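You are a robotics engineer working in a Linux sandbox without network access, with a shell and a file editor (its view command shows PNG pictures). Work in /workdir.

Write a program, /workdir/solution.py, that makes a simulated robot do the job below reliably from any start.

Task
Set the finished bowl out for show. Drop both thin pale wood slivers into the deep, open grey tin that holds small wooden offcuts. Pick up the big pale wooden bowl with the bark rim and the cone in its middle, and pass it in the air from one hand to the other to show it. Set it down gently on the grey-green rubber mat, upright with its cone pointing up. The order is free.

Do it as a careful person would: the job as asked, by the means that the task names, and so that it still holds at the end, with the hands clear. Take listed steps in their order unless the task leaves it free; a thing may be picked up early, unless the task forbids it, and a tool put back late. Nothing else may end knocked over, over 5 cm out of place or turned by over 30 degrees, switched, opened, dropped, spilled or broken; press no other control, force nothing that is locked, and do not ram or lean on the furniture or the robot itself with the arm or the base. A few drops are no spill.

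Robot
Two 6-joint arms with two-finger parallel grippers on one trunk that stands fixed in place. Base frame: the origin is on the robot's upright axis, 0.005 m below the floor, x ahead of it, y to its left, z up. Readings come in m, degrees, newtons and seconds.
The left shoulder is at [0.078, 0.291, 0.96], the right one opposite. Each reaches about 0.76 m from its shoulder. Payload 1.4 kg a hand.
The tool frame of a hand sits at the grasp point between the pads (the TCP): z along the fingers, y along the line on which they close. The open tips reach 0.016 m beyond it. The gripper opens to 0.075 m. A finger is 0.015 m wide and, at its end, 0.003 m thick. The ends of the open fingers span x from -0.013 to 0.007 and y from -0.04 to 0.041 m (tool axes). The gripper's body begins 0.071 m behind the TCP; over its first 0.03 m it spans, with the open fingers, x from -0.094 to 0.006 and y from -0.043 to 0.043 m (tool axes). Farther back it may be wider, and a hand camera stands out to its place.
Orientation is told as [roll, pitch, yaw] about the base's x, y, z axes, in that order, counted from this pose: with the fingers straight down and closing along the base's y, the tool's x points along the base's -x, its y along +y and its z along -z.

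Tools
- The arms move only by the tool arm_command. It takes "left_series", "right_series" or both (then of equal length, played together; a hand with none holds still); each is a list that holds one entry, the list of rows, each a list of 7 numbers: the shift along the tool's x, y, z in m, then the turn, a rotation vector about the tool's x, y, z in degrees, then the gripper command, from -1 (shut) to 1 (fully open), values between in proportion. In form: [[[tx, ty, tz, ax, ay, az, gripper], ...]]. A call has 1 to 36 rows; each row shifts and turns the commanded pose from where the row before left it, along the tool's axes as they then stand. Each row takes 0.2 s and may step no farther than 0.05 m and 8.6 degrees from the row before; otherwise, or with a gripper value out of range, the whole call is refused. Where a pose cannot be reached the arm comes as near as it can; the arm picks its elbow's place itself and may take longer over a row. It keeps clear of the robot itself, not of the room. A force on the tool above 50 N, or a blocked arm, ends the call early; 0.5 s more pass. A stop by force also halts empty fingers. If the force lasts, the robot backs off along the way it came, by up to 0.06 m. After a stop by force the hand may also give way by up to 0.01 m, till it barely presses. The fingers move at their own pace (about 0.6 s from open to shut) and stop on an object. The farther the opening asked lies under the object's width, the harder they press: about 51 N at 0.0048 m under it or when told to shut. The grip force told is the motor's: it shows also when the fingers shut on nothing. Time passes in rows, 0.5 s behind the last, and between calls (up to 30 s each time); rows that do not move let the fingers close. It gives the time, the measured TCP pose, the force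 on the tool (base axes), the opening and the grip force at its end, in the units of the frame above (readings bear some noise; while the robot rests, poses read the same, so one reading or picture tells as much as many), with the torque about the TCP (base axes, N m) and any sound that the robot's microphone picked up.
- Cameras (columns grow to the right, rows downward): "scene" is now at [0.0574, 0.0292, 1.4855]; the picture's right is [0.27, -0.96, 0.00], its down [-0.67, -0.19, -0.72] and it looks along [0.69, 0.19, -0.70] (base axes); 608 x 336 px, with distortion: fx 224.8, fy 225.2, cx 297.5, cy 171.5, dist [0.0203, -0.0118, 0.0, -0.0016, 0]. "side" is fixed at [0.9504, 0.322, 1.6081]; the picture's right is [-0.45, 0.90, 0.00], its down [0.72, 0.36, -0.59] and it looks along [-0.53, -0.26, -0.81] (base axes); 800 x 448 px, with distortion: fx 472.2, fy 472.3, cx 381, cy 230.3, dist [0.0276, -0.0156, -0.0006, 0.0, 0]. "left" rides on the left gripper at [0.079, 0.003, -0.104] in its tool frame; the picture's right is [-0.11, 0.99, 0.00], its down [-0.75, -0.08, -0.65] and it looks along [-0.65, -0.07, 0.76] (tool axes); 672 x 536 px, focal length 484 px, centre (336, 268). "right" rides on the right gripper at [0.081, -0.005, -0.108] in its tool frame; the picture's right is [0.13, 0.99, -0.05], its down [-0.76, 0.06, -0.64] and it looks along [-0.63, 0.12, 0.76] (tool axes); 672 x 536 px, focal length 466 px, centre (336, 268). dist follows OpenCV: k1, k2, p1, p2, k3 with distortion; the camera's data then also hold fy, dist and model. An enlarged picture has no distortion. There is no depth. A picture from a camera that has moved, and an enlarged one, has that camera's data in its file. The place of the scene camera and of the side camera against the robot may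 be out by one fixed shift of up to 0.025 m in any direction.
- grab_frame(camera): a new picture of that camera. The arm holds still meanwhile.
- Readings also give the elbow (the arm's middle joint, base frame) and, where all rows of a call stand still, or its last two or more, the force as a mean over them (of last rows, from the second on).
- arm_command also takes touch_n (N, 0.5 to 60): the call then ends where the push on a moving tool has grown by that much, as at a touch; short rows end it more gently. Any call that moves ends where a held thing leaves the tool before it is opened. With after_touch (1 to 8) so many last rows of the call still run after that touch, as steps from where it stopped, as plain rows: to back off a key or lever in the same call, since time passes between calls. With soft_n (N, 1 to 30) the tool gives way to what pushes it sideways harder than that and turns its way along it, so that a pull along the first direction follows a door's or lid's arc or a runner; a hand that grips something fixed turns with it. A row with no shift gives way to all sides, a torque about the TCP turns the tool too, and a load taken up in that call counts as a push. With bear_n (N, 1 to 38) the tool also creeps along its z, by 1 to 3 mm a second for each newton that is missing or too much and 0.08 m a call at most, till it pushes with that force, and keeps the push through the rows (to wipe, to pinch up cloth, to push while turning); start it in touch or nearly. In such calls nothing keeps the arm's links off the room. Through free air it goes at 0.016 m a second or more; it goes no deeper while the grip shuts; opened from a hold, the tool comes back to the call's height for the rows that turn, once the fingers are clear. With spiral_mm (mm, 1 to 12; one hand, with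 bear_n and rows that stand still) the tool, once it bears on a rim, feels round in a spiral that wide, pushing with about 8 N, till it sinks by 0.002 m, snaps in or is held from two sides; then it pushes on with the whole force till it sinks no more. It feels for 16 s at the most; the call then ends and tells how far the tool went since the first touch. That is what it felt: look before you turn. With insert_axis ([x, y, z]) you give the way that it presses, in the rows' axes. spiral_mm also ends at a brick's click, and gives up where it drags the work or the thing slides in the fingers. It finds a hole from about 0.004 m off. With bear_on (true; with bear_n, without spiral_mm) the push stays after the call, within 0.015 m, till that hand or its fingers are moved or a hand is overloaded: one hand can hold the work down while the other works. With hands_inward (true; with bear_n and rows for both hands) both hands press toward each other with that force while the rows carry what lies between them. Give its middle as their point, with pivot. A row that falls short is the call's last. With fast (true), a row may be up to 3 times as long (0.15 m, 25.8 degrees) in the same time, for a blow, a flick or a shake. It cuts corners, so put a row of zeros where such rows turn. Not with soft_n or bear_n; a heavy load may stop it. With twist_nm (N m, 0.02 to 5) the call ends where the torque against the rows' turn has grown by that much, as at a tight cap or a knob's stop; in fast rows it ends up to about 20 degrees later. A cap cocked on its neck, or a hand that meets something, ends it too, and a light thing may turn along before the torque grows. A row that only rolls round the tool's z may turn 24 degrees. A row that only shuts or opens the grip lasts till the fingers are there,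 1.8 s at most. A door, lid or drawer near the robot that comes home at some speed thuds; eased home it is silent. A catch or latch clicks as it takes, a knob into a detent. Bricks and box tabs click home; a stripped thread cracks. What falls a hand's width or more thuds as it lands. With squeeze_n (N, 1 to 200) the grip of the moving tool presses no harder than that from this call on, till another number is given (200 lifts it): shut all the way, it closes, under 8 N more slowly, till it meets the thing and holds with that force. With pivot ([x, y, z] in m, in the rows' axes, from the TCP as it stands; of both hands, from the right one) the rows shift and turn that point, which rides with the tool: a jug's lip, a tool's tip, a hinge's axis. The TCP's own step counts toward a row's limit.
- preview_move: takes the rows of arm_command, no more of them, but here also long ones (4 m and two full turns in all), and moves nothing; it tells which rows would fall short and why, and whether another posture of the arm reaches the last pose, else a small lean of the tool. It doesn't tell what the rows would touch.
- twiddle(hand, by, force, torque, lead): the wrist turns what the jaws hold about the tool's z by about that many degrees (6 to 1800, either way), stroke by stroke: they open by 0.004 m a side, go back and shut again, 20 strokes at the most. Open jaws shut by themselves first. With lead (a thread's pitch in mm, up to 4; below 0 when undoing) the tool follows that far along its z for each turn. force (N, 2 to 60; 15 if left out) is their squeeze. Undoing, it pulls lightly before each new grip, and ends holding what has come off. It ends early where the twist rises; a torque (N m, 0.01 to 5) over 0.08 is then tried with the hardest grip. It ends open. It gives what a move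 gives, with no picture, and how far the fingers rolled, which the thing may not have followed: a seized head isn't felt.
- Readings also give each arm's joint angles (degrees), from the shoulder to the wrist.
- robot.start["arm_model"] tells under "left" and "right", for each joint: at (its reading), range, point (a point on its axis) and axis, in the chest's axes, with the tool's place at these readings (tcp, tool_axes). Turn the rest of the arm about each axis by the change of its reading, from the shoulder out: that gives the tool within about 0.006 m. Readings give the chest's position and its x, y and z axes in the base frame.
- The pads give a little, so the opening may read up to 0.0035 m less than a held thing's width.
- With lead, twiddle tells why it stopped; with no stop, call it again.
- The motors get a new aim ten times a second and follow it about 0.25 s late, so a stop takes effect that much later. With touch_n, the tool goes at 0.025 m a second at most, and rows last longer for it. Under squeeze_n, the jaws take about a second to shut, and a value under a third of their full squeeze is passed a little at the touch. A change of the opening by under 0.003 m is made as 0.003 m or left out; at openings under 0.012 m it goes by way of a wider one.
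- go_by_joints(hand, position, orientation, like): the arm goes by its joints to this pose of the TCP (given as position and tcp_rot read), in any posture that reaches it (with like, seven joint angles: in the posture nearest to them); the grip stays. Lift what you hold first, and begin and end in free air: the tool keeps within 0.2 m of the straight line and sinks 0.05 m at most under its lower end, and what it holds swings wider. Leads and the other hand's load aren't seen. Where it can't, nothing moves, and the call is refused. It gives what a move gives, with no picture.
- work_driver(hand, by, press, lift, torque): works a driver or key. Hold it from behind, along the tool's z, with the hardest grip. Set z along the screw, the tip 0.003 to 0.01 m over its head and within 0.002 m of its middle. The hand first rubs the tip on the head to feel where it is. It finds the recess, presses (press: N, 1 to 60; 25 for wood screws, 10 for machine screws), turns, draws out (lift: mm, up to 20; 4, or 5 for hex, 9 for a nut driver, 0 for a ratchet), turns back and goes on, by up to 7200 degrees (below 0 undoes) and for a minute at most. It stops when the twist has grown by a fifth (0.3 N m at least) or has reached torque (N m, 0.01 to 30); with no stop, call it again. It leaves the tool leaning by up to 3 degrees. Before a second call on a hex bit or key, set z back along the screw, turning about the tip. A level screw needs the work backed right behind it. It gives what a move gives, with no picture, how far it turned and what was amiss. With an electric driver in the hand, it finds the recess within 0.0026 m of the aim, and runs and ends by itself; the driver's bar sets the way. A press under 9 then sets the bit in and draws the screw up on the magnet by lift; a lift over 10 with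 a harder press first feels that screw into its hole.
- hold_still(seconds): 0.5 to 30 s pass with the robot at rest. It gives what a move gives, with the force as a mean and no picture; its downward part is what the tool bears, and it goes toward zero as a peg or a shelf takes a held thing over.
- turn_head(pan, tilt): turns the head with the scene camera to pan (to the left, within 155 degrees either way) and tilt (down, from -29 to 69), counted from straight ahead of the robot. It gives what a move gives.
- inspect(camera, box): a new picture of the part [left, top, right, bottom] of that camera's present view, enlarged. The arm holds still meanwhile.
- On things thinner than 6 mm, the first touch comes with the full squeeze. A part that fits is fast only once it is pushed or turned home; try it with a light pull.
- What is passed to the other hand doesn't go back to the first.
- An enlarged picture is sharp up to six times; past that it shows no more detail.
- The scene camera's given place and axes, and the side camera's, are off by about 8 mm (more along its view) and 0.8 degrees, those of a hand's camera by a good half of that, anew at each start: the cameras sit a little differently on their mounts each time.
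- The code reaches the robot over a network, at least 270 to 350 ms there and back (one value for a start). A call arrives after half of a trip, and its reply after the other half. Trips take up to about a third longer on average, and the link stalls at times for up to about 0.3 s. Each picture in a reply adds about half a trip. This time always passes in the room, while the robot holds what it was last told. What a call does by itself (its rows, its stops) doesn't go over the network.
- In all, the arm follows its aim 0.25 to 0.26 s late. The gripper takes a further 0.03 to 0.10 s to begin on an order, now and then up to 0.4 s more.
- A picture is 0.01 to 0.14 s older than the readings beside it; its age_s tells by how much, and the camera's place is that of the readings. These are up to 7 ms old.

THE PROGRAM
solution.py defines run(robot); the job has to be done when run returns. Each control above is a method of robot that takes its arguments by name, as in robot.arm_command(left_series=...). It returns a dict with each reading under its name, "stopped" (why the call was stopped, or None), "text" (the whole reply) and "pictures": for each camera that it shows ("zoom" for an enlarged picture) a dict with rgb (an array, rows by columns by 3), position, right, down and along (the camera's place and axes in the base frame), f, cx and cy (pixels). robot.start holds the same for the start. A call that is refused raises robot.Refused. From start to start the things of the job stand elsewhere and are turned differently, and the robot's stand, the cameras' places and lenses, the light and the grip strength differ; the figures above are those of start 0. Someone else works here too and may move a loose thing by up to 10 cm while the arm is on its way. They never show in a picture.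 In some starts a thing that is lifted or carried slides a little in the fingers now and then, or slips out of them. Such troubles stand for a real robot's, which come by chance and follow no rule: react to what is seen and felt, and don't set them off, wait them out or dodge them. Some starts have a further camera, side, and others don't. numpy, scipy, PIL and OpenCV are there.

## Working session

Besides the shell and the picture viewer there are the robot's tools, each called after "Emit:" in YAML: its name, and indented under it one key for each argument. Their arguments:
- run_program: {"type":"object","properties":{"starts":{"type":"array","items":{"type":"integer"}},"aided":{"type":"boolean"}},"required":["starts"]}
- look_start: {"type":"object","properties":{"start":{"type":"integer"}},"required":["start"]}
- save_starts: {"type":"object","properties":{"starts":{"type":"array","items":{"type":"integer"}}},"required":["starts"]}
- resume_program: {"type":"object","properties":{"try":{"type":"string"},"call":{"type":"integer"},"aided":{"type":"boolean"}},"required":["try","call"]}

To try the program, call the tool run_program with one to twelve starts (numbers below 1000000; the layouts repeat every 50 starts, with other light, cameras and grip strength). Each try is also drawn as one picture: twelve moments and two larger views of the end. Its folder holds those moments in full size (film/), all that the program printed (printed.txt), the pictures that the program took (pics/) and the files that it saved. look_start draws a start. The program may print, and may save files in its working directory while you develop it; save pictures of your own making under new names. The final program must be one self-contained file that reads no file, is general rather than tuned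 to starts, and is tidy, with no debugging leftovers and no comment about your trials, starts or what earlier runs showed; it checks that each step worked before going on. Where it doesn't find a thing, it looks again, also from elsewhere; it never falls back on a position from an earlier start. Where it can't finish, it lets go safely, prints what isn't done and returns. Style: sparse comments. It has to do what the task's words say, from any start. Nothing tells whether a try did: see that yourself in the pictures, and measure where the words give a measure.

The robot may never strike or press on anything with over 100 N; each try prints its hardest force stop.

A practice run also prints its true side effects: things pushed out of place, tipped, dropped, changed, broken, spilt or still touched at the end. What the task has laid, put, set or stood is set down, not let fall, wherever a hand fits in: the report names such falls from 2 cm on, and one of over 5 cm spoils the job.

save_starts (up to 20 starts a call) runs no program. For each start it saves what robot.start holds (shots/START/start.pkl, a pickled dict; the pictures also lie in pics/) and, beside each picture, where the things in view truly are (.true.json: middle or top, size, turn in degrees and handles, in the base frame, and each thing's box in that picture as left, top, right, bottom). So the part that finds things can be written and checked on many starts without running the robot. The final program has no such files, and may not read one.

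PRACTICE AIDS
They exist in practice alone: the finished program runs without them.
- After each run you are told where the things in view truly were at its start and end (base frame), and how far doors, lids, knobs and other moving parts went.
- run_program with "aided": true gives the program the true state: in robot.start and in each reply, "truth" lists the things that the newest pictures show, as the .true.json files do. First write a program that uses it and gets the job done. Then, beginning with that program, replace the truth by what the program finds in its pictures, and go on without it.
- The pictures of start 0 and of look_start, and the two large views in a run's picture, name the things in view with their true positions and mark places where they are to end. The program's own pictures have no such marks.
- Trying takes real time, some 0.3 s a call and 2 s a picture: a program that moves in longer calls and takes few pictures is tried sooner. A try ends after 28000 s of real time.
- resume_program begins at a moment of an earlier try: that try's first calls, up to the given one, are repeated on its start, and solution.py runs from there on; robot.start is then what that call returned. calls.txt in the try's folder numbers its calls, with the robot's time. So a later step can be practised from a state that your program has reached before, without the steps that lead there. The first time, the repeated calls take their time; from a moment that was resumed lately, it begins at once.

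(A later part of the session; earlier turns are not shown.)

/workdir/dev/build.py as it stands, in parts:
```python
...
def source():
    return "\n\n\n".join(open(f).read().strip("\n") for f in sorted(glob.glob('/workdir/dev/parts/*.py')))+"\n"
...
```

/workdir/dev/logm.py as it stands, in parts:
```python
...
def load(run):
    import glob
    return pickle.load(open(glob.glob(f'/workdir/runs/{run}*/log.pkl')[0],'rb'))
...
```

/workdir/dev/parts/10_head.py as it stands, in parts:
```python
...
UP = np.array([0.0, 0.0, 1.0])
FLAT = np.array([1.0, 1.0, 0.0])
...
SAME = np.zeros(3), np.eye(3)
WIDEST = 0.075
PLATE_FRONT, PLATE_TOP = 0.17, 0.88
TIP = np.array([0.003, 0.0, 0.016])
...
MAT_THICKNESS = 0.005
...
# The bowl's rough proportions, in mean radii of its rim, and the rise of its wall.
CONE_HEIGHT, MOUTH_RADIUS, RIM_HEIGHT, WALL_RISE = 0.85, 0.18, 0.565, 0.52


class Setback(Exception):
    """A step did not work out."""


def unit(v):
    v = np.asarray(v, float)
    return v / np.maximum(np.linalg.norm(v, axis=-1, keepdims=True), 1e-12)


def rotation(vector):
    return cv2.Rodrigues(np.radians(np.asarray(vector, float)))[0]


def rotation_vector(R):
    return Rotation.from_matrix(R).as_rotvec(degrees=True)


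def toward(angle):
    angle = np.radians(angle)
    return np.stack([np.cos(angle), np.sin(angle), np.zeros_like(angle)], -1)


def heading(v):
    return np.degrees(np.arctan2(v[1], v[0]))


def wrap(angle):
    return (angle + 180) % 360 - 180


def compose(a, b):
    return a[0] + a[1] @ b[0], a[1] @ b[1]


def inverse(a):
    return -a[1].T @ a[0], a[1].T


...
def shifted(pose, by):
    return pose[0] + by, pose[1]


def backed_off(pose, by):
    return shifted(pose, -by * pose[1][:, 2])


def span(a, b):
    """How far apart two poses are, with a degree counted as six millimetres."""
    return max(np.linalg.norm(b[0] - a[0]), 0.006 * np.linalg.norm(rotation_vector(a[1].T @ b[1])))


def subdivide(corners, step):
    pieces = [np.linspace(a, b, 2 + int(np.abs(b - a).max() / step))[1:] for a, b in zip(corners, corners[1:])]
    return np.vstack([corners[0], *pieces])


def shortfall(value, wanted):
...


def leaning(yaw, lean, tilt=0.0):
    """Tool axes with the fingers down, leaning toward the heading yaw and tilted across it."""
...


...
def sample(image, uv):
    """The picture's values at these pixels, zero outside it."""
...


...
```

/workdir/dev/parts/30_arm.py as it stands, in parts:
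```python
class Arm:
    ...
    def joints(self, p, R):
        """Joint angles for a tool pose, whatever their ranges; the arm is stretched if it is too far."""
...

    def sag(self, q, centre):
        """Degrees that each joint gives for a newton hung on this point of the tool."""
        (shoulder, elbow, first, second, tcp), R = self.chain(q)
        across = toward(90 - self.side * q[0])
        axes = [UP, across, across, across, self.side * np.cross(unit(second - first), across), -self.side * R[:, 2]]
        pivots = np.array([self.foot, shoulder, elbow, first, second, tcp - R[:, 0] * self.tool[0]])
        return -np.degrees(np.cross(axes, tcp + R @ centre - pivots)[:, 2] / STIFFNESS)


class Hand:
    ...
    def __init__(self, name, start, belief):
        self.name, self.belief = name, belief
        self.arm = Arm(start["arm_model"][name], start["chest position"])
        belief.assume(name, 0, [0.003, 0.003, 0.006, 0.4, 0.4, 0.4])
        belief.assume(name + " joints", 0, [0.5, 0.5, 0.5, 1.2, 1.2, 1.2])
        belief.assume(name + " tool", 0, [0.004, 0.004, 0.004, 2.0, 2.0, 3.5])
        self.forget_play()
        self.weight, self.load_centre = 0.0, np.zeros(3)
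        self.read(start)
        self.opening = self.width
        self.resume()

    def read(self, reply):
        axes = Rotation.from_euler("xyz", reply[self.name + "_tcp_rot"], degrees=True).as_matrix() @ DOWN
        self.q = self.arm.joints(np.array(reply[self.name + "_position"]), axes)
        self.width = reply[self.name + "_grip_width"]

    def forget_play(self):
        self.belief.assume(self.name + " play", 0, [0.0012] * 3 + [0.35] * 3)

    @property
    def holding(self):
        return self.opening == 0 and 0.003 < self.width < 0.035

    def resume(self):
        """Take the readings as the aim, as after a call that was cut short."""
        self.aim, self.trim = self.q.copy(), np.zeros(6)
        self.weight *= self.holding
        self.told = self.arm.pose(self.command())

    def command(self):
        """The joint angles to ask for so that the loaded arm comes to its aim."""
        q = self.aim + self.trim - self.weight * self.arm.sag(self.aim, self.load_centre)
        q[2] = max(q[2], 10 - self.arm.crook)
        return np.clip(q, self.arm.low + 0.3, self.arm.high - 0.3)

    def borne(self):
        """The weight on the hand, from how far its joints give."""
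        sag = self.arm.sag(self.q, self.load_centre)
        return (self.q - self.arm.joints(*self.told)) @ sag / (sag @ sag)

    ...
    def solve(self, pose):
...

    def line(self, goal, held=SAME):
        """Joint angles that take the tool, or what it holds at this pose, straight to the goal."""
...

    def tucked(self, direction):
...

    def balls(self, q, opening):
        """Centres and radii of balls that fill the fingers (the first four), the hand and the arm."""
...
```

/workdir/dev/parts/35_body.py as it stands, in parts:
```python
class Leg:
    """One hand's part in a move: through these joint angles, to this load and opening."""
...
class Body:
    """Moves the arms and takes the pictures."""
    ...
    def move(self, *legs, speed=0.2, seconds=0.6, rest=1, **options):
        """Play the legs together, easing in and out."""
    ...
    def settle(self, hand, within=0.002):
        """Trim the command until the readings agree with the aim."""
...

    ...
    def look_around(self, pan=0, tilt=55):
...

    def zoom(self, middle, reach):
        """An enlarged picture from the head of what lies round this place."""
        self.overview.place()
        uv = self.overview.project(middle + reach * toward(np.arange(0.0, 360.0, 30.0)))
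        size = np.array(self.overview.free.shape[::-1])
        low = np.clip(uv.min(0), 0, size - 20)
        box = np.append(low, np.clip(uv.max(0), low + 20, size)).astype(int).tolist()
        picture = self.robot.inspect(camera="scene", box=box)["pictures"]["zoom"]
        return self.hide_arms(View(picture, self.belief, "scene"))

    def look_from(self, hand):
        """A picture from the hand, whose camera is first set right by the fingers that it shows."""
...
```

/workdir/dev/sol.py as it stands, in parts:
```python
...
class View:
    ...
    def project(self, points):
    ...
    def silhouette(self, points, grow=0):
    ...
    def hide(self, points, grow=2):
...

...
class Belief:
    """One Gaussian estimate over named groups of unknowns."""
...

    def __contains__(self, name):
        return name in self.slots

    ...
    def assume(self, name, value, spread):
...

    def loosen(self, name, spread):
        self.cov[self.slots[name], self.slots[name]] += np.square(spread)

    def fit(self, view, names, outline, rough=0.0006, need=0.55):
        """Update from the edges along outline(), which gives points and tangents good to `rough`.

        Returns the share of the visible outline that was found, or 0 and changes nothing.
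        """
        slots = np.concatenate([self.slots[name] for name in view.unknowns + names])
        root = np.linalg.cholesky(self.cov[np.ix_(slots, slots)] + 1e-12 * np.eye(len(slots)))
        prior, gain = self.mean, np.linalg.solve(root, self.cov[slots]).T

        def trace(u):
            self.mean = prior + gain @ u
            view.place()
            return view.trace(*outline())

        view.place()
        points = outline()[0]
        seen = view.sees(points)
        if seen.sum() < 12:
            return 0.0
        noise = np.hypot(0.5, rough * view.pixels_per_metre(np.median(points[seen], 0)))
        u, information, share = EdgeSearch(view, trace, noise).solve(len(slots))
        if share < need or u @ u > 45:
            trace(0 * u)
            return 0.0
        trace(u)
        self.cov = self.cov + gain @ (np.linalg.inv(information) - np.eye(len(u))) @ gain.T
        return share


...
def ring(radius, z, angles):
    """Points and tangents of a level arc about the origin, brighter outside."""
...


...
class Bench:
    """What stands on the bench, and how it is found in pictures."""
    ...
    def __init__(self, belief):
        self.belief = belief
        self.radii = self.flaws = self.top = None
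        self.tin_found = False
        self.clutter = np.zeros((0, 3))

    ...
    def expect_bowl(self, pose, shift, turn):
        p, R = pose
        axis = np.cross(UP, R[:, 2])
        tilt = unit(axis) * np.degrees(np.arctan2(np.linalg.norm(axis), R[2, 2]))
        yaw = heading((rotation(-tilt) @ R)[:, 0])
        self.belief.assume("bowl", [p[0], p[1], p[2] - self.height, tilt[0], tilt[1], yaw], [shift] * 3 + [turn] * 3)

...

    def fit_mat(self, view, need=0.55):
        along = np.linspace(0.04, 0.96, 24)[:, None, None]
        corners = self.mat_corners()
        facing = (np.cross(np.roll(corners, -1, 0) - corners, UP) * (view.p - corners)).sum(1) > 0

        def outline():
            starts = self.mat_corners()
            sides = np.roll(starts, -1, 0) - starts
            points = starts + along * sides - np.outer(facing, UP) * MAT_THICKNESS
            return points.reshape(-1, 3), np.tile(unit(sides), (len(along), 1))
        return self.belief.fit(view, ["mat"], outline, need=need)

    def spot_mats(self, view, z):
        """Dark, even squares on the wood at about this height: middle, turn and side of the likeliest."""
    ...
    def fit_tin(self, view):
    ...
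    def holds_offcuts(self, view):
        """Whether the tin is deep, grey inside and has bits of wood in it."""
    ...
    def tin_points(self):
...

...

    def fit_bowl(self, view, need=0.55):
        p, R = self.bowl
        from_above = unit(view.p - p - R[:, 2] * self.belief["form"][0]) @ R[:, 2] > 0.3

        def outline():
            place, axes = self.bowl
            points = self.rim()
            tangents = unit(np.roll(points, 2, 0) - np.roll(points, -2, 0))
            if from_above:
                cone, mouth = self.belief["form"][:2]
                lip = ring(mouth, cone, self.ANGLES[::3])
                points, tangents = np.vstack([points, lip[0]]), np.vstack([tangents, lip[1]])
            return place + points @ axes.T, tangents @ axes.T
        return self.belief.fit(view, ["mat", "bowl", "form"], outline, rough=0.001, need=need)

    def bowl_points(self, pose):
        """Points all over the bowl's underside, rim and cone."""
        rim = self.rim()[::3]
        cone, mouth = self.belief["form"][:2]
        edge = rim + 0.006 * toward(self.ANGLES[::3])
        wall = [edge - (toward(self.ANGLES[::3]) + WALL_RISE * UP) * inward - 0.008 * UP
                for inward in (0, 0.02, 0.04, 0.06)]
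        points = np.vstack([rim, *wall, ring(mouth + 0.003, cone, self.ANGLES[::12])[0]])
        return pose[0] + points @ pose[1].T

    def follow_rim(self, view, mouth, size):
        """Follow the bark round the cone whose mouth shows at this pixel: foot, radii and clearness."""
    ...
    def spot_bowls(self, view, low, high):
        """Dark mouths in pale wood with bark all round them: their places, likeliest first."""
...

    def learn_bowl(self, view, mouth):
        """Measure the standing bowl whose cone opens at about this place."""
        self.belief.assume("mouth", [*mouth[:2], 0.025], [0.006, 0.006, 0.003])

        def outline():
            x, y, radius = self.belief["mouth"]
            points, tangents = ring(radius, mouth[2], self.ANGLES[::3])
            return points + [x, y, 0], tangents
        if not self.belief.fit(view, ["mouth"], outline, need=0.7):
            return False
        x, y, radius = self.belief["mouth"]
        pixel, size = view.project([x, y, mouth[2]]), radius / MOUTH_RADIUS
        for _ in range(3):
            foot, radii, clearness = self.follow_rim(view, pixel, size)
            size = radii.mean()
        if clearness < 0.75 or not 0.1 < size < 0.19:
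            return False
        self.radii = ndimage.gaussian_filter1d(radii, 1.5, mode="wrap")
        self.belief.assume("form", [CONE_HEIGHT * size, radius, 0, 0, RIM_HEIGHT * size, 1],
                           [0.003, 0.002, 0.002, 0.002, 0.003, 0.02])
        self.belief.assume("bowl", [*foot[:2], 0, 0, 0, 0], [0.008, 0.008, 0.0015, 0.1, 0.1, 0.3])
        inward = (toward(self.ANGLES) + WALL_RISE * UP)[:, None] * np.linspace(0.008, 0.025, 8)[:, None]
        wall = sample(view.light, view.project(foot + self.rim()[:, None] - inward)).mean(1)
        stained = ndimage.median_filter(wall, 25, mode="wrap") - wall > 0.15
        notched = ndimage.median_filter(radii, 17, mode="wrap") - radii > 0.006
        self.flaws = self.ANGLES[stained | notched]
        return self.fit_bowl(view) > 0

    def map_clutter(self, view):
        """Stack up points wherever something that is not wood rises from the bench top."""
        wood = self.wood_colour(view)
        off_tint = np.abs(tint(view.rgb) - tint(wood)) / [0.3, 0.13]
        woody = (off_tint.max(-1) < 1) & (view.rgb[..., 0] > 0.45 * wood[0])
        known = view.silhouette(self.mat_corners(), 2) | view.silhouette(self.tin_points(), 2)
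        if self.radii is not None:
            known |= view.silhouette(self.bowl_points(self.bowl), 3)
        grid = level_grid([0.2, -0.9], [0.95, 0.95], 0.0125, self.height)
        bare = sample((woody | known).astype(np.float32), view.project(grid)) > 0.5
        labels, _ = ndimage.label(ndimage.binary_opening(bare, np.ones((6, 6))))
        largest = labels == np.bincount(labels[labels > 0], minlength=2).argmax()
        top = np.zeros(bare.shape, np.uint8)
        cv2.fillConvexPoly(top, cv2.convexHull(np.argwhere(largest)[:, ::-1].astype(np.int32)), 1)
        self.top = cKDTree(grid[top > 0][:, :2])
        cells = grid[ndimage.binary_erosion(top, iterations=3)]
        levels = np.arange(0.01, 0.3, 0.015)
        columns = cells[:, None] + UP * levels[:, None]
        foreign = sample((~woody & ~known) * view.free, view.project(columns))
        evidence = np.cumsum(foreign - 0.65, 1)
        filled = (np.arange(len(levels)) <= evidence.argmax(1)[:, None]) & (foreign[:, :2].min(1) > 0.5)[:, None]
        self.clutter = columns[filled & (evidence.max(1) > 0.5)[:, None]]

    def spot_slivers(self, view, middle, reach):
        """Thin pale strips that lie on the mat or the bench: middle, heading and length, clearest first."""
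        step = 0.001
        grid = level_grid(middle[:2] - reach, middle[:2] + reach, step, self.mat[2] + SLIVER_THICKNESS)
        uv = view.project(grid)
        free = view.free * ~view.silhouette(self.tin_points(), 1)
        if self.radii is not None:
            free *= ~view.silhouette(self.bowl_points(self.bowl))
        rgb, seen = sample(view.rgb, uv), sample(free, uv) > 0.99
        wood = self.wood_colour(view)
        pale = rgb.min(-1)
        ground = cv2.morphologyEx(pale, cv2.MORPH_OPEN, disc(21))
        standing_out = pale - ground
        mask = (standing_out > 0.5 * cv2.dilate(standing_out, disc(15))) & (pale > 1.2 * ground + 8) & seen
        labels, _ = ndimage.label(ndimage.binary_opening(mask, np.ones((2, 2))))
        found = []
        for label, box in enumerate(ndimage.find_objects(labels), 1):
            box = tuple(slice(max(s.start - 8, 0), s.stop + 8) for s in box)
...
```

```bash
cd /workdir/dev; python - <<'E'
p='parts/10_head.py'
s=open(p).read()
s=s.replace('''0.565, 0.52
''','''0.565, 0.52
BOWL_WEIGHT = 5.0  # N, a first guess

PINCH_OPENING, DROP_OPENING, RIM_OPENING = 0.034, 0.024, 0.05
GRIP_DEPTH, STAND_OFF, SHOW_HEIGHT = 0.023, 0.07, 0.07
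''')
s=s.replace('''def span(a, b):''','''def tips_at(point, axes):
    return point - axes @ TIP, axes


def span(a, b):''')
open(p,'w').write(s)

p='parts/20_view.py'
s=open(p).read()
s=s.replace('''    def loosen(self, name, spread):
        self.cov[self.slots[name], self.slots[name]] += np.square(spread)
''','''    def loosen(self, name, spread):
        self.cov[self.slots[name], self.slots[name]] += np.square(spread)

    def loosen_along(self, name, direction):
        self.cov[np.ix_(self.slots[name], self.slots[name])] += np.outer(direction, direction)
''')
s=s.replace('''    def __contains__(self''','''    def __setitem__(self, name, value):
        self.mean[self.slots[name]] = value

    def __contains__(self''')
s=s.replace('''    def fit(self, view, names''','''    def first_fitting(self, candidates, fits):
        """Try the candidates in turn, and keep only what the first that fits has changed."""
        for candidate in candidates:
            saved = self.mean.copy(), self.cov.copy(), dict(self.slots)
            if fits(candidate):
                return True
            self.mean, self.cov, self.slots = saved
        return False

    def fit(self, view, names''')
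open(p,'w').write(s)

p='parts/30_arm.py'
s=open(p).read()
s=s.replace('''        self.weight, self.load_centre = 0.0, np.zeros(3)
''','''        self.weight, self.held = 0.0, SAME
''')
s=s.replace("self.arm.sag(self.aim, self.load_centre)","self.arm.sag(self.aim, self.held)").replace("self.arm.sag(self.q, self.load_centre)","self.arm.sag(self.q, self.held)")
s=s.replace('''    def sag(self, q, centre):
        """Degrees that each joint gives for a newton hung on this point of the tool."""
''','''    def sag(self, q, held):
        """Degrees that each joint gives for each newton of a bowl held at this pose from the tool."""
        centre = held[0] + 0.045 * held[1][:, 2]
''')
s+='''
    def surface(self):
        centres, radii = self.balls(self.q, self.width)
        ways = unit([way for way in itertools.product((-1, 0, 1), repeat=3) if any(way)])
        return (centres[:, None] + radii[:, None, None] * ways).reshape(-1, 3)
'''
open(p,'w').write(s)

p='parts/35_body.py'
s=open(p).read()
s=s.replace('''        picture = self.robot.inspect(camera="scene", box=box)["pictures"]["zoom"]
''','''        picture = self.robot.inspect(camera="scene", box=box)["pictures"]["zoom"]
        self.belief.loosen("scene", [0.0002] * 3 + [0.02] * 3)
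''')
open(p,'w').write(s)

p='parts/40_bench.py'
s=open(p).read()
s=s.replace('''        self.tin_found = False
''','')
s=s.replace('''    def fit_mat(self, view''','''    def expect_mat(self, eye, middle, yaw, side):
        """Take it that the mat lies about here; at first its distance from the eye is unknown."""
        if "mat" in self.belief:
            self.belief["mat"] = [*middle, yaw, *self.belief["mat"][4:]]
            self.belief.loosen("mat", [0.008, 0.008, 0, 3, 0, 0])
        else:
            self.belief.assume("mat", [*middle, yaw, side, side], [0.006, 0.006, 0.0001, 3, 0.006, 0.006])
            self.belief.loosen_along("mat", np.array([*(middle - eye), 0, side, side]) * 0.08)

    def fit_mat(self, view''')
a=s.index('    def fit_bowl(self'); b=s.index('    def bowl_points(')
s=s[:a]+'''    def shown_rim(self, eye):
        """Which points of the rim the bowl itself does not hide from this place."""
        cone, mouth = self.belief["form"][:2]
        rim = self.rim()
        sight = unit(compose(inverse(self.bowl), (eye, np.eye(3)))[0] - rim)
        rays = rim[:, None] + sight[:, None] * np.arange(0.015, 0.33, 0.01)[:, None]
        radius = np.hypot(rays[..., 0], rays[..., 1])
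        beside = rim[np.round(heading(rays.T).T / 2).astype(int) % len(rim)]
        inward = np.hypot(beside[..., 0], beside[..., 1]) - radius
        in_wall = (inward > -0.008) & (rays[..., 2] < beside[..., 2] - WALL_RISE * inward + 0.002)
        in_cone = (rays[..., 2] < cone + 0.003) & (radius < mouth + 0.008 + 0.45 * (cone - rays[..., 2]))
        return ~(in_wall | in_cone).any(1)

    def fit_bowl(self, view, need=0.55):
        p, R = self.bowl
        from_above = unit(view.p - p - R[:, 2] * self.belief["form"][0]) @ R[:, 2] > 0.3
        shown = self.shown_rim(view.p)

        def outline():
            place, axes = self.bowl
            rim = self.rim()
            points, tangents = rim[shown], unit(np.roll(rim, 2, 0) - np.roll(rim, -2, 0))[shown]
            if from_above:
                cone, mouth = self.belief["form"][:2]
                lip = ring(mouth, cone, self.ANGLES[::3])
                points, tangents = np.vstack([points, lip[0]]), np.vstack([tangents, lip[1]])
            return place + points @ axes.T, tangents @ axes.T
        return shown.any() and self.belief.fit(view, ["mat", "bowl", "form"], outline, rough=0.001, need=need)

    def rim_grips(self):
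        """Tool poses that clamp the wall, in the bowl's axes, each with a measure of its drawbacks."""
        grips, rim = [], self.rim()
        for index in range(0, len(rim), 5):
            angle = self.ANGLES[index]
            drawback = (self.radii[index] - self.radii.min()) / 0.04
            drawback += 20 * shortfall(np.abs(wrap(self.flaws - angle)).min(initial=180), 30)
            inward = -unit(toward(angle) + WALL_RISE * UP)
            normal = unit(UP - WALL_RISE * toward(angle))
            for flip in (1, -1):
                axes = np.stack([flip * np.cross(normal, inward), flip * normal, inward], 1)
                grips.append(((rim[index] + GRIP_DEPTH * inward - 0.005 * normal, axes), drawback))
        return grips

'''+s[b:]
a=s.index('    def learn_bowl(self'); b=s.index('    def map_clutter(')
s=s[:a]+'''    def find_bowl(self, view, mouth):
        """Measure the standing bowl whose cone opens at about this place; the first time, learn its form."""
        self.belief.assume("mouth", [*mouth[:2], 0.025], [0.006, 0.006, 0.003])

        def outline():
            x, y, radius = self.belief["mouth"]
            points, tangents = ring(radius, mouth[2], self.ANGLES[::3])
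            return points + [x, y, 0], tangents
        if not self.belief.fit(view, ["mouth"], outline, need=0.7):
            return False
        x, y, radius = self.belief["mouth"]
        pixel, size = view.project([x, y, mouth[2]]), radius / MOUTH_RADIUS
        for _ in range(3):
            foot, radii, clearness = self.follow_rim(view, pixel, size)
            size = radii.mean()
        if clearness < 0.75 or not 0.1 < size < 0.19:
            return False
        if "form" in self.belief:
            misfits = [np.abs(np.roll(self.radii, k) - radii).mean() for k in range(len(radii))]
            self.expect_bowl((foot, rotation(UP * self.ANGLES[np.argmin(misfits)])), [0.006, 0.006, 0.003], 2.5)
            return self.fit_bowl(view, need=0.7)
        self.radii = ndimage.gaussian_filter1d(radii, 1.5, mode="wrap")
        self.belief.assume("form", [CONE_HEIGHT * size, radius, 0, 0, RIM_HEIGHT * size, 1],
                           [0.003, 0.002, 0.002, 0.002, 0.003, 0.02])
        self.expect_bowl((foot, np.eye(3)), [0.008, 0.008, 0.001], 0.1)
        inward = (toward(self.ANGLES) + WALL_RISE * UP)[:, None] * np.linspace(0.008, 0.025, 8)[:, None]
        wall = sample(view.light, view.project(foot + self.rim()[:, None] - inward)).mean(1)
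        stained = ndimage.median_filter(wall, 25, mode="wrap") - wall > 0.15
        notched = ndimage.median_filter(radii, 17, mode="wrap") - radii > 0.006
        self.flaws = self.ANGLES[stained | notched]
        return self.fit_bowl(view)

'''+s[b:]
s=s.replace('''        self.belief.assume("bowl", [p[0], p[1], p[2] - self.height, tilt[0], tilt[1], yaw], [shift] * 3 + [turn] * 3)''','''        spread = np.append(np.ones(3) * shift, np.ones(3) * turn)
        self.belief.assume("bowl", [p[0], p[1], p[2] - self.height, tilt[0], tilt[1], yaw], spread)''')
s=s.replace("if self.radii is not None:",'if "bowl" in self.belief:')
open(p,'w').write(s)
E
cat > parts/50_scout.py <<'E'
class Scout:
    """Looks for the things and keeps track of them."""

    GAZES = (0, 55), (25, 50), (-25, 50), (0, 42)

    def __init__(self, body, bench):
        self.body, self.bench, self.belief = body, bench, bench.belief

    def search(self, spot, fits):
        """Try what spot() makes out in the head's view, turning the head until something fits."""
        return any(self.belief.first_fitting(spot(self.body.look_around(*gaze)), fits) for gaze in self.GAZES)

    def behind_things(self, view, tin=True):
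        if "bowl" in self.belief:
            view.hide(self.bench.bowl_points(self.bench.bowl), 4)
        if tin and "tin" in self.belief:
            view.hide(self.bench.tin_points(), 4)
        return view

    def find_mat(self):
        def fits(found):
            self.bench.expect_mat(self.body.overview.p, *found)
            return self.check_mat(need=0.75)
        z = self.bench.mat[2] if "mat" in self.belief else 0.8
        return self.search(lambda view: self.bench.spot_mats(view, z), fits)

    def check_mat(self, need=0.6):
        view = self.body.zoom(self.bench.mat, 0.85 * self.belief["mat"][4])
        return self.bench.fit_mat(self.behind_things(view), need)

    def find_tin(self):
        def fits(place):
            self.belief.assume("tin", [*place[:2], 0.047, 0.058], [0.014, 0.014, 0.004, 0.006])
            view = self.body.zoom(place + 0.03 * UP, 0.11)
            return self.bench.fit_tin(view) and self.bench.holds_offcuts(view)
        return self.search(self.bench.spot_tins, fits)

    def find_bowl(self):
        def spot(_):
            return self.bench.spot_bowls(self.body.zoom(self.bench.mat, 0.45), [0.2, -0.8], [0.9, 0.8])
        return self.search(spot, lambda mouth: self.bench.find_bowl(self.body.zoom(mouth - 0.04 * UP, 0.21), mouth))

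    def survey(self):
        """Find everything anew; tells whether the tin and the bowl were seen."""
        bowl = self.find_bowl()
        if not self.check_mat():
            self.find_mat()
        tin = self.find_tin()
        self.bench.map_clutter(self.body.look_around())
        return tin, bowl

    def follow_bowl(self, hand):
        """Measure how the bowl sits in this hand."""
        def fits(spread):
            self.bench.expect_bowl(pose, *spread)
            return self.bench.fit_bowl(view, need=0.65)
        pose = compose(hand.pose(), hand.held)
        view = self.body.zoom(pose[0] + 0.07 * UP, 0.22)
        if not hand.holding or not self.belief.first_fitting([(0.006, 2.5), (0.012, 7), (0.025, 12)], fits):
            raise Setback("the bowl is not in the hand as it was")
        hand.held = compose(inverse(hand.pose()), self.bench.bowl)

    def slivers(self, wanted):
        """The slivers that the head sees on and around the mat."""
        self.body.look_around()
        for reach in (0.2, 0.35):
            view = self.behind_things(self.body.zoom(self.bench.mat, reach))
            found = self.bench.spot_slivers(view, self.bench.mat, reach)
            if len(found) >= wanted:
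                break
        return found

    def follow_sliver(self, hand, sliver):
        """Measure the sliver anew, from the hand above it."""
        middle, _, length = sliver
        from_mat = middle - self.bench.mat
        view = self.behind_things(self.body.look_from(hand))
        self.bench.fit_mat(view)
        middle = self.bench.mat + from_mat
        for seen, direction, extent in self.bench.spot_slivers(view, middle, 0.08):
            hidden = max(length - extent, 0) / 2
            seen = seen + toward(direction) * np.clip((middle - seen) @ toward(direction), -hidden, hidden)
            if np.linalg.norm(seen - middle) < 0.02:
                return seen, direction, max(length, extent)
        raise Setback("the sliver no longer lies where it lay")
E
cat > parts/60_planner.py <<'E'
class Planner:
    """Chooses poses and ways by the arms' reach and by what stands around."""

    TOO_COSTLY = 40

    def __init__(self, bench, *clouds):
        self.bench = bench
        tin = bench.tin_points() if "tin" in bench.belief else -UP
        self.things = cKDTree(np.vstack([bench.clutter, tin, *clouds]))

    def gaps(self, hand, q, opening):
        """How far each of the arm's balls keeps from the things, and from what is below."""
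        centres, radii = hand.balls(q, opening)
        floor = np.maximum(self.bench.height, PLATE_TOP * (centres[:, 0] - radii < PLATE_FRONT))
        return self.things.query(centres, distance_upper_bound=0.12)[0] - radii, centres[:, 2] - radii - floor

    def cost(self, hand, pose, opening, held=None):
        q = hand.solve(pose)
        margin = hand.arm.margin(q)
        if margin < 0:
            return np.inf
        if held:
            margin = min(margin, hand.arm.margin(q - BOWL_WEIGHT * hand.arm.sag(q, held)))
        things, floor = self.gaps(hand, q, opening)
        return (4 * shortfall(margin, 10) + 2 * shortfall(things[:4].min(), 0.015)
                + 8 * shortfall(things[4:].min(), 0.035) + 6 * shortfall(floor[4:].min(), 0.02))

    def cheapest(self, options, rest):
        """The least total of an option's own cost and rest(option), with that option."""
        best = np.inf, None
        for own, option in sorted(options, key=lambda entry: entry[0]):
            if own >= min(best[0], self.TOO_COSTLY):
                break
            best = min(best, (own + rest(option), option), key=lambda entry: entry[0])
        return best if best[0] < self.TOO_COSTLY else (np.inf, None)

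    def route(self, hand, goal, opening):
        """The shortest of several ways to these joint angles that keeps clear."""
        def gap(q):
            return np.min(self.gaps(hand, q, opening))

        def detours(q):
            p, R = hand.pose(q)
            inward = unit((hand.arm.foot - p) * FLAT)
            moved = [hand.solve((p + up * UP + back * inward, R))
                     for up, back in ((0.05, 0), (0.12, 0.03), (0.2, 0.08), (0.03, 0.1))]
            inside = [np.clip(angles, hand.arm.low + 2, hand.arm.high - 2) for angles in moved]
            return [q, *inside, np.append(q[0], hand.tucked(0)[1:])]

        def crowding(way):
            return 20 * min(shortfall(min(map(gap, subdivide([hand.aim, *way], 4))), wanted), 1.5)
        wanted = np.clip(0.8 * min(gap(hand.aim), gap(goal)), 0.015, 0.04)
        ways = [[first, second, goal] for first in detours(hand.aim) for second in detours(goal)]
        lengths = [np.linalg.norm(np.diff([hand.aim, *way], axis=0), axis=1).sum() / 500 for way in ways]
        return self.cheapest(zip(lengths, ways), crowding)[1]

    def reach_down(self, hand, point, rise, opening, options):
        return self.cheapest(options, lambda angles: sum(
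            self.cost(hand, tips_at(point + up * UP, leaning(*angles)), opening) for up in (0, rise)) / 2)

    def pinch(self, hand, sliver):
        """Cost and yaw, lean and tilt of the best pinch across the sliver."""
        options = [((twist / 20) ** 2 + ((lean - 20) / 25) ** 2 + (tilt / 6) ** 2, (sliver[1] + end + twist, lean, tilt))
                   for end in (0, 180) for twist in range(-50, 51, 10)
                   for lean in range(-10, 61, 5) for tilt in range(-12, 13, 6)]
        return self.reach_down(hand, sliver[0] - 0.01 * UP, 0.05, PINCH_OPENING, options)

    def release(self, hand, yaw, lean):
        """Cost and yaw, lean and tilt of the best way to hold a sliver, pinched like this, into the tin."""
        away = heading(self.bench.tin - hand.arm.foot)
        options = [((wrap(away + turn - yaw) / 120) ** 2 + (turn / 60) ** 2 + ((new - lean) / 25) ** 2,
                    (away + turn, new, 0)) for turn in range(-75, 76, 15) for new in range(0, 71, 5)]
        return self.reach_down(hand, self.bench.tin - 0.015 * UP, 0.06, DROP_OPENING, options)

    def room(self, pose):
        """The cost of the bowl's nearness to other things."""
        return 8 * shortfall(self.things.query(self.bench.bowl_points(pose), distance_upper_bound=0.1)[0].min(), 0.025)

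    def hold(self, hand, pose, grip):
        """The cost of holding the bowl like this, and of coming to it or leaving it."""
        tool = compose(pose, grip)
        if unit((tool[0] - hand.arm.foot) * FLAT) @ tool[1][:, 2] < -0.05:
            return np.inf
        return (self.cost(hand, tool, RIM_OPENING, inverse(grip))
                + self.cost(hand, backed_off(tool, STAND_OFF), RIM_OPENING))

    def stands(self):
        """Poses of the bowl on the mat, with their costs."""
        offsets = [0 * UP] + [far * toward(angle) for far in (0.018, 0.036) for angle in range(0, 360, 60)]
        poses = [(self.bench.mat + offset, rotation(UP * yaw)) for offset in offsets for yaw in range(0, 360, 15)]
        return [((np.linalg.norm(pose[0] - self.bench.mat) / 0.018) ** 2 + self.room(pose), pose) for pose in poses]

    def stand(self, hand, grip, stands, yaw=None):
        """Cost and pose of the best way to set the bowl down from this grip, turning it little from yaw."""
        if yaw is not None:
            stands = [(cost + (wrap(heading(pose[1][:, 0]) - yaw) / 100) ** 2, pose) for cost, pose in stands]
        return self.cheapest(stands, lambda pose: self.hold(hand, pose, grip))

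    def final_grips(self, hand):
        """Grips with the cost of setting the bowl down from them."""
        stands = self.stands()
        return [(drawback + self.stand(hand, grip, stands)[0], grip) for grip, drawback in self.bench.rim_grips()]

    def grip(self, hand, pose, grips, beside=None):
        """Cost and choice of the best of these grips, away from the other hand's grip."""
        if beside:
            grips = [(cost + 60 * shortfall(abs(wrap(heading(grip[0]) - heading(beside[0]))), 110), grip)
                     for cost, grip in grips]
        return self.cheapest(grips, lambda grip: self.hold(hand, pose, grip))

    def handover(self, giver, taker, final_grips):
        """Cost and choice of the first hand's grip and of the pose in which it offers the bowl."""
        start, mat = self.bench.bowl, self.bench.mat
        picks = [(drawback + self.hold(giver, start, grip), grip) for grip, drawback in self.bench.rim_grips()]
        options = []
        for share, nearer, turn in itertools.product((0, 0.25, 0.5, 0.75), (-0.04, 0, 0.04, 0.08), range(-90, 91, 15)):
            place = mat + share * (start[0] - mat) + [-nearer, 0, SHOW_HEIGHT]
            pose = place, rotation(UP * (heading(start[1][:, 0]) + turn))
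            overhang = self.bench.top.query(place[:2] - [0.09, 0])[0]
            own = self.room(pose) + (turn / 90) ** 2 + (nearer / 0.1) ** 2 + (share - 0.4) ** 2 + (overhang / 0.02) ** 2
            options += [(own + cost, (grip, pose)) for cost, grip in picks]

        def rest(option):
            cost = self.hold(giver, option[1], option[0])
            return cost if cost > self.TOO_COSTLY else cost + self.grip(taker, option[1], final_grips, option[0])[0]
        return self.cheapest(options, rest)
E
cat > parts/70_job.py <<'E'
class Job:
    def __init__(self, robot):
        belief = Belief()
        self.body, self.bench = Body(robot, belief), Bench(belief)
        self.scout = Scout(self.body, self.bench)
        self.hands, self.move = self.body.hands, self.body.move
        self.binned, self.receiver, self.standing = 0, None, False

    def planner(self, hand):
        """A planner to which the bowl and the other arm are in the way too."""
        clouds = [other.surface() for other in self.hands if other is not hand]
        if "bowl" in self.bench.belief:
            clouds.append(self.bench.bowl_points(self.bench.bowl))
        return Planner(self.bench, *clouds)

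    def travel(self, hand, pose, opening):
        goal = np.clip(hand.solve(pose), hand.arm.low + 1, hand.arm.high - 1)
        if hand.parked:
            self.move(Leg(hand, [hand.tucked(-hand.arm.side * goal[0])], opening=opening))
        self.move(Leg(hand, self.planner(hand).route(hand, goal, opening), opening=opening))

    def park(self, hand):
        if not hand.parked:
            way = self.planner(hand).route(hand, hand.tucked(-hand.arm.side * hand.aim[0]), hand.opening)
            self.move(Leg(hand, [*way, hand.aside]))

    def clear_view(self):
        """Raise both hands, draw them in and swing them aside."""
        raised = [hand.solve(shifted(hand.pose(), UP * max(1.0 - hand.pose()[0][2], 0))) for hand in self.hands]
        self.move(*[Leg(hand, [np.clip(q, hand.arm.low, hand.arm.high), hand.tucked(-hand.arm.side * q[0] / 2), hand.aside])
                    for hand, q in zip(self.hands, raised)])

    def look_from_hands(self, point):
        """Pictures of this place from both hands, held high and near the body."""
        legs = []
        for hand in self.hands:
            way = point - hand.arm.foot
            lean = np.degrees(np.arctan2(np.hypot(way[0], way[1]) - 0.17, 0.14 - way[2])) - 32
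            pose = hand.arm.foot + 0.26 * toward(heading(way)) + 0.08 * UP, leaning(heading(way), max(lean, 15))
            legs.append(Leg(hand, [hand.tucked(heading(way)), hand.arm.joints(*pose)], opening=WIDEST))
        self.move(*legs, rest=2)
        views = [self.scout.behind_things(self.body.look_from(hand)) for hand in self.hands]
        self.move(*[Leg(hand, [hand.tucked(-hand.arm.side * hand.aim[0]), hand.aside]) for hand in self.hands])
        return views

    def take_bearings(self):
        """Find the mat, and the height of the bench from how the hands see it."""
        self.clear_view()
        for aside in (0.0, 0.08, -0.08):
            if self.scout.find_mat():
                views = self.look_from_hands(self.bench.mat + [0, aside, 0])
                if any([self.bench.fit_mat(view) for view in views]):
                    return
        raise Setback("the mat was not found")

    def pick_sliver(self, sliver):
        plans = []
        for hand in self.hands:
            planner = self.planner(hand)
            cost, angles = planner.pinch(hand, sliver)
            if angles:
                plans.append((cost + planner.release(hand, *angles[:2])[0], hand, angles))
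        cost, hand, angles = min(plans, key=lambda plan: plan[0], default=(np.inf, None, None))
        if cost == np.inf:
            raise Setback("a sliver or the tin is out of reach")
        axes = leaning(*angles)
        self.travel(hand, backed_off(tips_at(sliver[0] + 0.04 * UP, axes), 0.05), PINCH_OPENING)
        for height in (0.03, 0.006):
            sliver = self.scout.follow_sliver(hand, sliver)
            self.move(Leg(hand, hand.line(tips_at(sliver[0] + height * UP, axes))), speed=0.06)
            self.body.settle(hand)
        sliver = self.scout.follow_sliver(hand, sliver)
        for depth in (0.012, 0.018, 0.024):
            self.move(Leg(hand, hand.line(tips_at(sliver[0] - depth * UP, axes))), speed=0.025)
            if hand.pose()[0][2] - hand.pose(hand.aim)[0][2] > 0.006:
                break
        self.move(Leg(hand, opening=0), seconds=0, rest=5, squeeze_n=14)
        self.move(Leg(hand, hand.line(tips_at(sliver[0] + 0.04 * UP, axes))), speed=0.06)
        if not hand.holding:
            raise Setback("the fingers did not get the sliver")
        return hand, angles

    def bin_sliver(self, hand, yaw, lean):
        for _ in range(3):
            angles = self.planner(hand).release(hand, yaw, lean)[1]
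            if not angles:
                break
            axes = leaning(*angles)
            self.travel(hand, tips_at(self.bench.tin + 0.045 * UP, axes), 0)
            if self.reach_into_tin(hand, axes):
                if not hand.holding:
                    raise Setback("the sliver was lost on the way")
                self.move(Leg(hand, opening=DROP_OPENING), seconds=0, rest=3)
                self.binned += 1
                self.move(Leg(hand, hand.line(tips_at(self.bench.tin + 0.045 * UP, axes))), speed=0.08)
                return
            self.park(hand)
            self.scout.survey()
        raise Setback("the tin was not reached")

    def reach_into_tin(self, hand, axes):
        """Lower the fingertips into the tin, unless it no longer stands below them."""
        for depth in (-0.35, 0.3):
            if not self.bench.fit_tin(self.body.look_from(hand)):
                return False
            goal = tips_at(self.bench.tin - depth * self.bench.belief["tin"][3] * UP, axes)
            self.move(Leg(hand, hand.line(goal)), speed=0.05)
            self.body.settle(hand, 0.003 if depth < 0 else 0.008)
        return True

    def clear_slivers(self):
        for _ in range(10):
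            tin, _ = self.scout.survey()
            slivers = self.scout.slivers(2 - self.binned)
            if not slivers or not tin:
                return
            try:
                hand, angles = self.pick_sliver(slivers[0])
                self.bin_sliver(hand, *angles[:2])
                self.park(hand)
            except Setback as setback:
                self.recover(setback)

    def grip_bowl(self, hand, grip, holder=None):
        """Close on the rim of the bowl, which stands or is in the holder's hand."""
        def check():
            if holder:
                self.scout.follow_bowl(holder)
            elif not self.bench.fit_bowl(self.body.zoom(self.bench.bowl[0] + 0.07 * UP, 0.21)):
                raise Setback("the bowl no longer stands where it stood")
            self.bench.fit_bowl(self.body.look_from(hand))

        ready = backed_off(compose(self.bench.bowl, grip), STAND_OFF)
        self.travel(hand, shifted(ready, 0.08 * UP), RIM_OPENING)
        for distance in (STAND_OFF, 0):
            check()
            self.move(Leg(hand, hand.line(backed_off(compose(self.bench.bowl, grip), distance))), speed=0.07)
            self.body.settle(hand, 0.003)
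        self.move(Leg(hand, opening=0), seconds=0.8, rest=3, squeeze_n=200)
        if not hand.holding:
            raise Setback("the fingers did not get the rim")
        hand.held = compose(inverse(hand.pose()), self.bench.bowl)

    def carry(self, hand, pose, speed=0.09, **leg):
        self.move(Leg(hand, hand.line(pose, hand.held), **leg), speed=speed, seconds=1.0, rest=2)
        self.scout.follow_bowl(hand)

    def lift_bowl(self, hand):
        p, R = self.bench.bowl
        level = p + 0.04 * UP, rotation(UP * heading(R[:, 0]))
        self.carry(hand, level, speed=0.02, weight=BOWL_WEIGHT)
        self.carry(hand, level, weight=np.clip(hand.borne(), 2, 12))
        if self.bench.bowl[0][2] < p[2] + 0.01:
            raise Setback("the bowl did not come up")

    def release_bowl(self, hand):
        self.move(Leg(hand, opening=RIM_OPENING, weight=0), seconds=1.6, rest=2)

    def withdraw(self, hand):
        self.move(Leg(hand, hand.line(backed_off(hand.pose(hand.aim), STAND_OFF))), speed=0.06)
        self.park(hand)

    def pass_bowl(self):
        planner = Planner(self.bench)
        giver, taker = self.hands if self.bench.bowl[0][1] > self.bench.mat[1] - 0.1 else self.hands[::-1]
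        final_grips = planner.final_grips(taker)
        plan = planner.handover(giver, taker, final_grips)[1]
        if not plan:
            raise Setback("the bowl cannot be reached")
        self.grip_bowl(giver, plan[0])
        self.lift_bowl(giver)
        self.carry(giver, plan[1])
        if span(self.bench.bowl, plan[1]) > 0.012:
            self.carry(giver, plan[1])
        grip = planner.grip(taker, self.bench.bowl, final_grips, inverse(giver.held))[1]
        if not grip:
            raise Setback("the second hand cannot reach the bowl")
        self.grip_bowl(taker, grip, giver)
        self.move(Leg(giver, weight=0), Leg(taker, weight=giver.weight), seconds=1.6)
        self.release_bowl(giver)
        if taker.holding:
            self.receiver = taker
        self.withdraw(giver)
        self.scout.follow_bowl(taker)

    def stand_bowl(self, hand):
        planner = Planner(self.bench)
        pose = planner.stand(hand, inverse(hand.held), planner.stands(), heading(self.bench.bowl[1][:, 0]))[1]
        if not pose:
            raise Setback("the mat cannot be reached")
        self.carry(hand, shifted(pose, 0.045 * UP))
        self.set_down(hand, pose)
        self.withdraw(hand)

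    def set_down(self, hand, pose):
        self.carry(hand, shifted(pose, 0.014 * UP), speed=0.03)
        self.move(Leg(hand, hand.line(pose, hand.held), weight=0), seconds=3.5)
        self.bench.expect_bowl(pose, 0.005, 1)
        self.release_bowl(hand)

    def show_bowl(self):
        for _ in range(6):
            if not self.scout.survey()[1]:
                return
            p, R = self.bench.bowl
            self.standing = np.linalg.norm(p - self.bench.mat) < 0.05 and R[2, 2] > np.cos(np.radians(4))
            if self.standing and self.receiver:
                return
            try:
                if self.receiver:
                    planner = Planner(self.bench)
                    grip = planner.grip(self.receiver, self.bench.bowl, planner.final_grips(self.receiver))[1]
                    if not grip:
                        return
                    self.grip_bowl(self.receiver, grip)
                    self.lift_bowl(self.receiver)
                else:
                    self.pass_bowl()
                self.stand_bowl(self.receiver)
            except Setback as setback:
                self.recover(setback)

    def recover(self, setback):
        print(f"Starting this step over: {setback}.")
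        for hand in self.hands:
            if not hand.parked:
                self.move(Leg(hand, opening=max(hand.opening, DROP_OPENING), weight=0))
                self.withdraw(hand)


def run(robot):
    job = Job(robot)
    try:
        job.take_bearings()
        job.clear_slivers()
        job.show_bowl()
    except Setback as setback:
        print(f"Stopped: {setback}.")
    print(job.binned, job.receiver, job.standing)
E
python - <<'E'
p='/workdir/dev/parts/30_arm.py'
s=open(p).read()
s=s.replace('''        self.weight, self.held = 0.0, SAME
''','''        self.weight, self.held = 0.0, SAME
        self.aside = self.tucked(65 * self.arm.side)
''')
s=s.replace('''    @property
    def holding(self):''','''    @property
    def parked(self):
        return np.abs(self.aim - self.aside).max() < 2

    @property
    def holding(self):''')
open(p,'w').write(s)
p='/workdir/dev/parts/40_bench.py'
s=open(p).read()
s=s.replace('''        free = view.free * ~view.silhouette(self.tin_points(), 1)
        if "bowl" in self.belief:
            free *= ~view.silhouette(self.bowl_points(self.bowl))
        rgb, seen = sample(view.rgb, uv), sample(free, uv) > 0.99
''','''        rgb, seen = sample(view.rgb, uv), sample(view.free, uv) > 0.99
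''')
open(p,'w').write(s)
E
cat > dbg.py <<'E'
# ---- development harness ----
import pickle, time, traceback, io, contextlib, os, sys
np.set_printoptions(suppress=True, precision=4, linewidth=220)
_OUT = []; _REC = []; _S = dict(t=0, n=0, truth=[], img=0, depth=0)
def _log(*a):
    _OUT.append(f"{_S['n']:3d} {_S['t']:5.0f} " + '  ' * _S['depth'] + ' '.join(str(x) for x in a))
def _mm(v): return '[' + ' '.join(f'{x*1000:.0f}' for x in v) + ']'
def _f(v, n=1): return '[' + ' '.join(f'{x:.{n}f}' for x in v) + ']'
class _Proxy:
    def __init__(s, r): s._r = r; s.start = r.start; s.Refused = r.Refused; _REC.append(('start', {}, r.start))
    def __getattr__(s, name):
        def call(**kw):
            try: rep = getattr(s._r, name)(**kw)
            except s.Refused as e:
                _log('REFUSED', name, e); _REC.append((name, kw, str(e))); raise
            _S['n'] += 1; _S['t'] = rep.get('time', _S['t']); _S['rep'] = rep if 'left_position' in rep else _S.get('rep')
            if rep.get('pictures'): _S['truth'] = rep.get('truth', [])
            odd = {k: v for k, v in rep.items() if not k.startswith(('left_', 'right_')) and k not in ('time', 'text', 'pictures', 'truth', 'chest position', 'chest axes', 'head pan, tilt') and v}
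            if odd: _log('NOTE', name, odd)
            _REC.append((name, kw, rep)); return rep
        return call
def _true(name, near=None):
    T = [t for t in _S['truth'] if t['name'] == name]
    if not T: return None
    return min(T, key=lambda t: np.linalg.norm(np.array(t.get('centre', t.get('top'))) - near)) if near is not None else T[0]
def _short(r):
    if isinstance(r, Hand): return r.name
    if isinstance(r, np.ndarray): return _f(r, 3) if r.ndim == 1 and len(r) < 7 else (f'R(z{heading(r[:,2]):.0f},x{heading(r[:,0]):.0f})' if r.shape == (3, 3) else f'arr{r.shape}')
    if isinstance(r, (tuple, list)): return '(' + ','.join(_short(x) for x in r[:4]) + ')' if len(r) < 9 else f'list{len(r)}'
    if isinstance(r, (float, np.floating)): return f'{r:.3g}'
    return str(r) if isinstance(r, (int, str, bool, type(None), np.bool_, Exception)) else type(r).__name__
def _wrap(cls, name, enter=True, after=None):
    f = getattr(cls, name)
    def g(self, *a, **k):
        if enter: _log(name, _short(a)); _S['depth'] += 1
        t0 = time.process_time()
        try: r = f(self, *a, **k)
        finally:
            if enter: _S['depth'] -= 1
        if after: after(self, r, a, k)
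        elif not enter: _log(name, '->', _short(r), f'{time.process_time()-t0:.1f}s')
        return r
    setattr(cls, name, g)
def _after_move(body, r, legs, k):
    for leg in legs:
        h = leg.hand; p, R = h.pose(); pa, Ra = h.pose(h.aim); rep = _S['rep']
        _log('mv', h.name[0], _mm(p), 'e', _mm(p - pa), _f(rotation_vector(R @ Ra.T)), 'q', _f(h.q, 0), f"w{h.width*1000:.1f}/{rep[h.name+'_finger_force']:.0f}", 'F', _f(rep[h.name + '_ft_force'], 0), f'W{h.weight:.1f}/{h.borne():.1f}' if h.held is not SAME and h.opening == 0 else '')
def _draw(view, pts, label):
    im = np.ascontiguousarray(view.rgb[..., ::-1]).astype(np.uint8); view.place()
    im[view.free < .5] = im[view.free < .5] // 4 * 3 + np.array([50, 0, 0], np.uint8)
    for u in (view.project(pts) if len(pts) else []):
        if np.abs(u).max() < 5000: cv2.circle(im, (int(u[0] * 16), int(u[1] * 16)), 12, (0, 0, 255), -1, cv2.LINE_AA, 4)
    _S['img'] += 1; cv2.imwrite(f"o{_S['n']:03d}_{_S['img']:03d}_{label}.jpg", im)
def _after_fit(B, r, a, k):
    view, names, outline = a[:3]
    if not names:
        if not r: _log('fit fingers FAILED', view.camera)
        return
    what = names[-1] if names[-1] != 'form' else 'bowl'; extra = ''
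    if what == 'mouth' and r: return
    h = B['mat'][2] - MAT_THICKNESS
    if what == 'mat' and _true('rubber mat'):
        t = _true('rubber mat'); extra = 'err ' + _mm(B['mat'][:3] - t.get('top', t.get('centre')))
    if what == 'tin' and _true('scrap tin'): extra = 'err ' + _mm(B['tin'][:2] - _true('scrap tin')['centre'][:2])
    if what == 'bowl':
        t = _true('volcano bowl'); extra = _mm(B['bowl'][:3]) + _f(B['bowl'][3:])
        if t: extra += ' true ' + _mm([*t['centre'][:2], t['centre'][2] - t['size'][2] / 2 - h]) + f" tilt {t['tilt']} yaw {t['yaw']}"
    _log('fit', what, view.camera, f'{r:.2f}' if r else 'FAILED', extra)
    _draw(view, outline()[0], what + ('' if r else '_FAIL'))
def _after_slivers(b, r, a, k):
    _log('slivers', a[0].camera, [(_mm(s[0]), round(s[1]), round(s[2] * 1000), _mm(s[0] - _true('wood sliver', s[0])['centre']) if _true('wood sliver') else '') for s in r])
    _draw(a[0], np.array([s[0] + toward(s[1]) * s[2] * t for s in r for t in np.linspace(-.5, .5, 9)]), 'slivers')
_wrap(Body, 'move', False, _after_move); _wrap(Belief, 'fit', False, _after_fit); _wrap(Bench, 'spot_slivers', False, _after_slivers)
_wrap(Bench, 'map_clutter', False, lambda b, r, a, k: _draw(a[0], b.clutter, 'clutter'))
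for _n in [n for n in vars(Job) if not n.startswith('_') and n != 'planner' and callable(getattr(Job, n))]: _wrap(Job, _n)
_wrap(Scout, 'survey')
for _n in ('pinch', 'release', 'handover', 'final_grips'): _wrap(Planner, _n, False)
_run = run
def run(robot):
    try: _run(_Proxy(robot))
    except Exception:
        _log(traceback.format_exc()); print(traceback.format_exc()[-600:])
    finally:
        open('out.txt', 'w').write('\n'.join(_OUT) + '\n')
        if not hasattr(robot, 'replay'): pickle.dump(_REC, open('rec.pkl', 'wb'))
E
cat > replay.py <<'E'
"""python replay.py RUN : run the present parts against a recording (as long as the calls match)."""
import sys,pickle,glob,os,shutil
import build
class End(BaseException): pass
class Replay:
    replay=True
    class Refused(Exception): pass
    def __init__(s,run):
        s.rec=pickle.load(open(glob.glob(f'/workdir/runs/{run}/rec.pkl')[0],'rb')); s.start=s.rec[0][2]; s.i=0
    def __getattr__(s,name):
        def call(**kw):
            s.i+=1
            if s.i>=len(s.rec) or s.rec[s.i][0]!=name: raise End(f'diverged at {s.i}: {name}')
            if isinstance(s.rec[s.i][2],str): raise s.Refused(s.rec[s.i][2])
            return s.rec[s.i][2]
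        return call
def namespace(debug=True):
    ns={}; src=build.source()+("\n\n"+open('/workdir/dev/dbg.py').read() if debug else '')
    open('/tmp/replay_src.py','w').write(src); exec(compile(src,'/tmp/replay_src.py','exec'),ns); return ns
if __name__=='__main__':
    ns=namespace(); r=Replay(sys.argv[1]); shutil.rmtree('/tmp/rp',ignore_errors=True); os.makedirs('/tmp/rp'); os.chdir('/tmp/rp')
    try: ns['run'](r)
    except End as e: print(e)
E
python build.py dbg.py; python -m pyflakes sol.py 2>&1 | head; df -h /workdir | tail -1; nproc
```

```text
1423 lines
python3.13: No module named pyflakes
/dev/vda        252G  2.0G   80G   3% /
2
```

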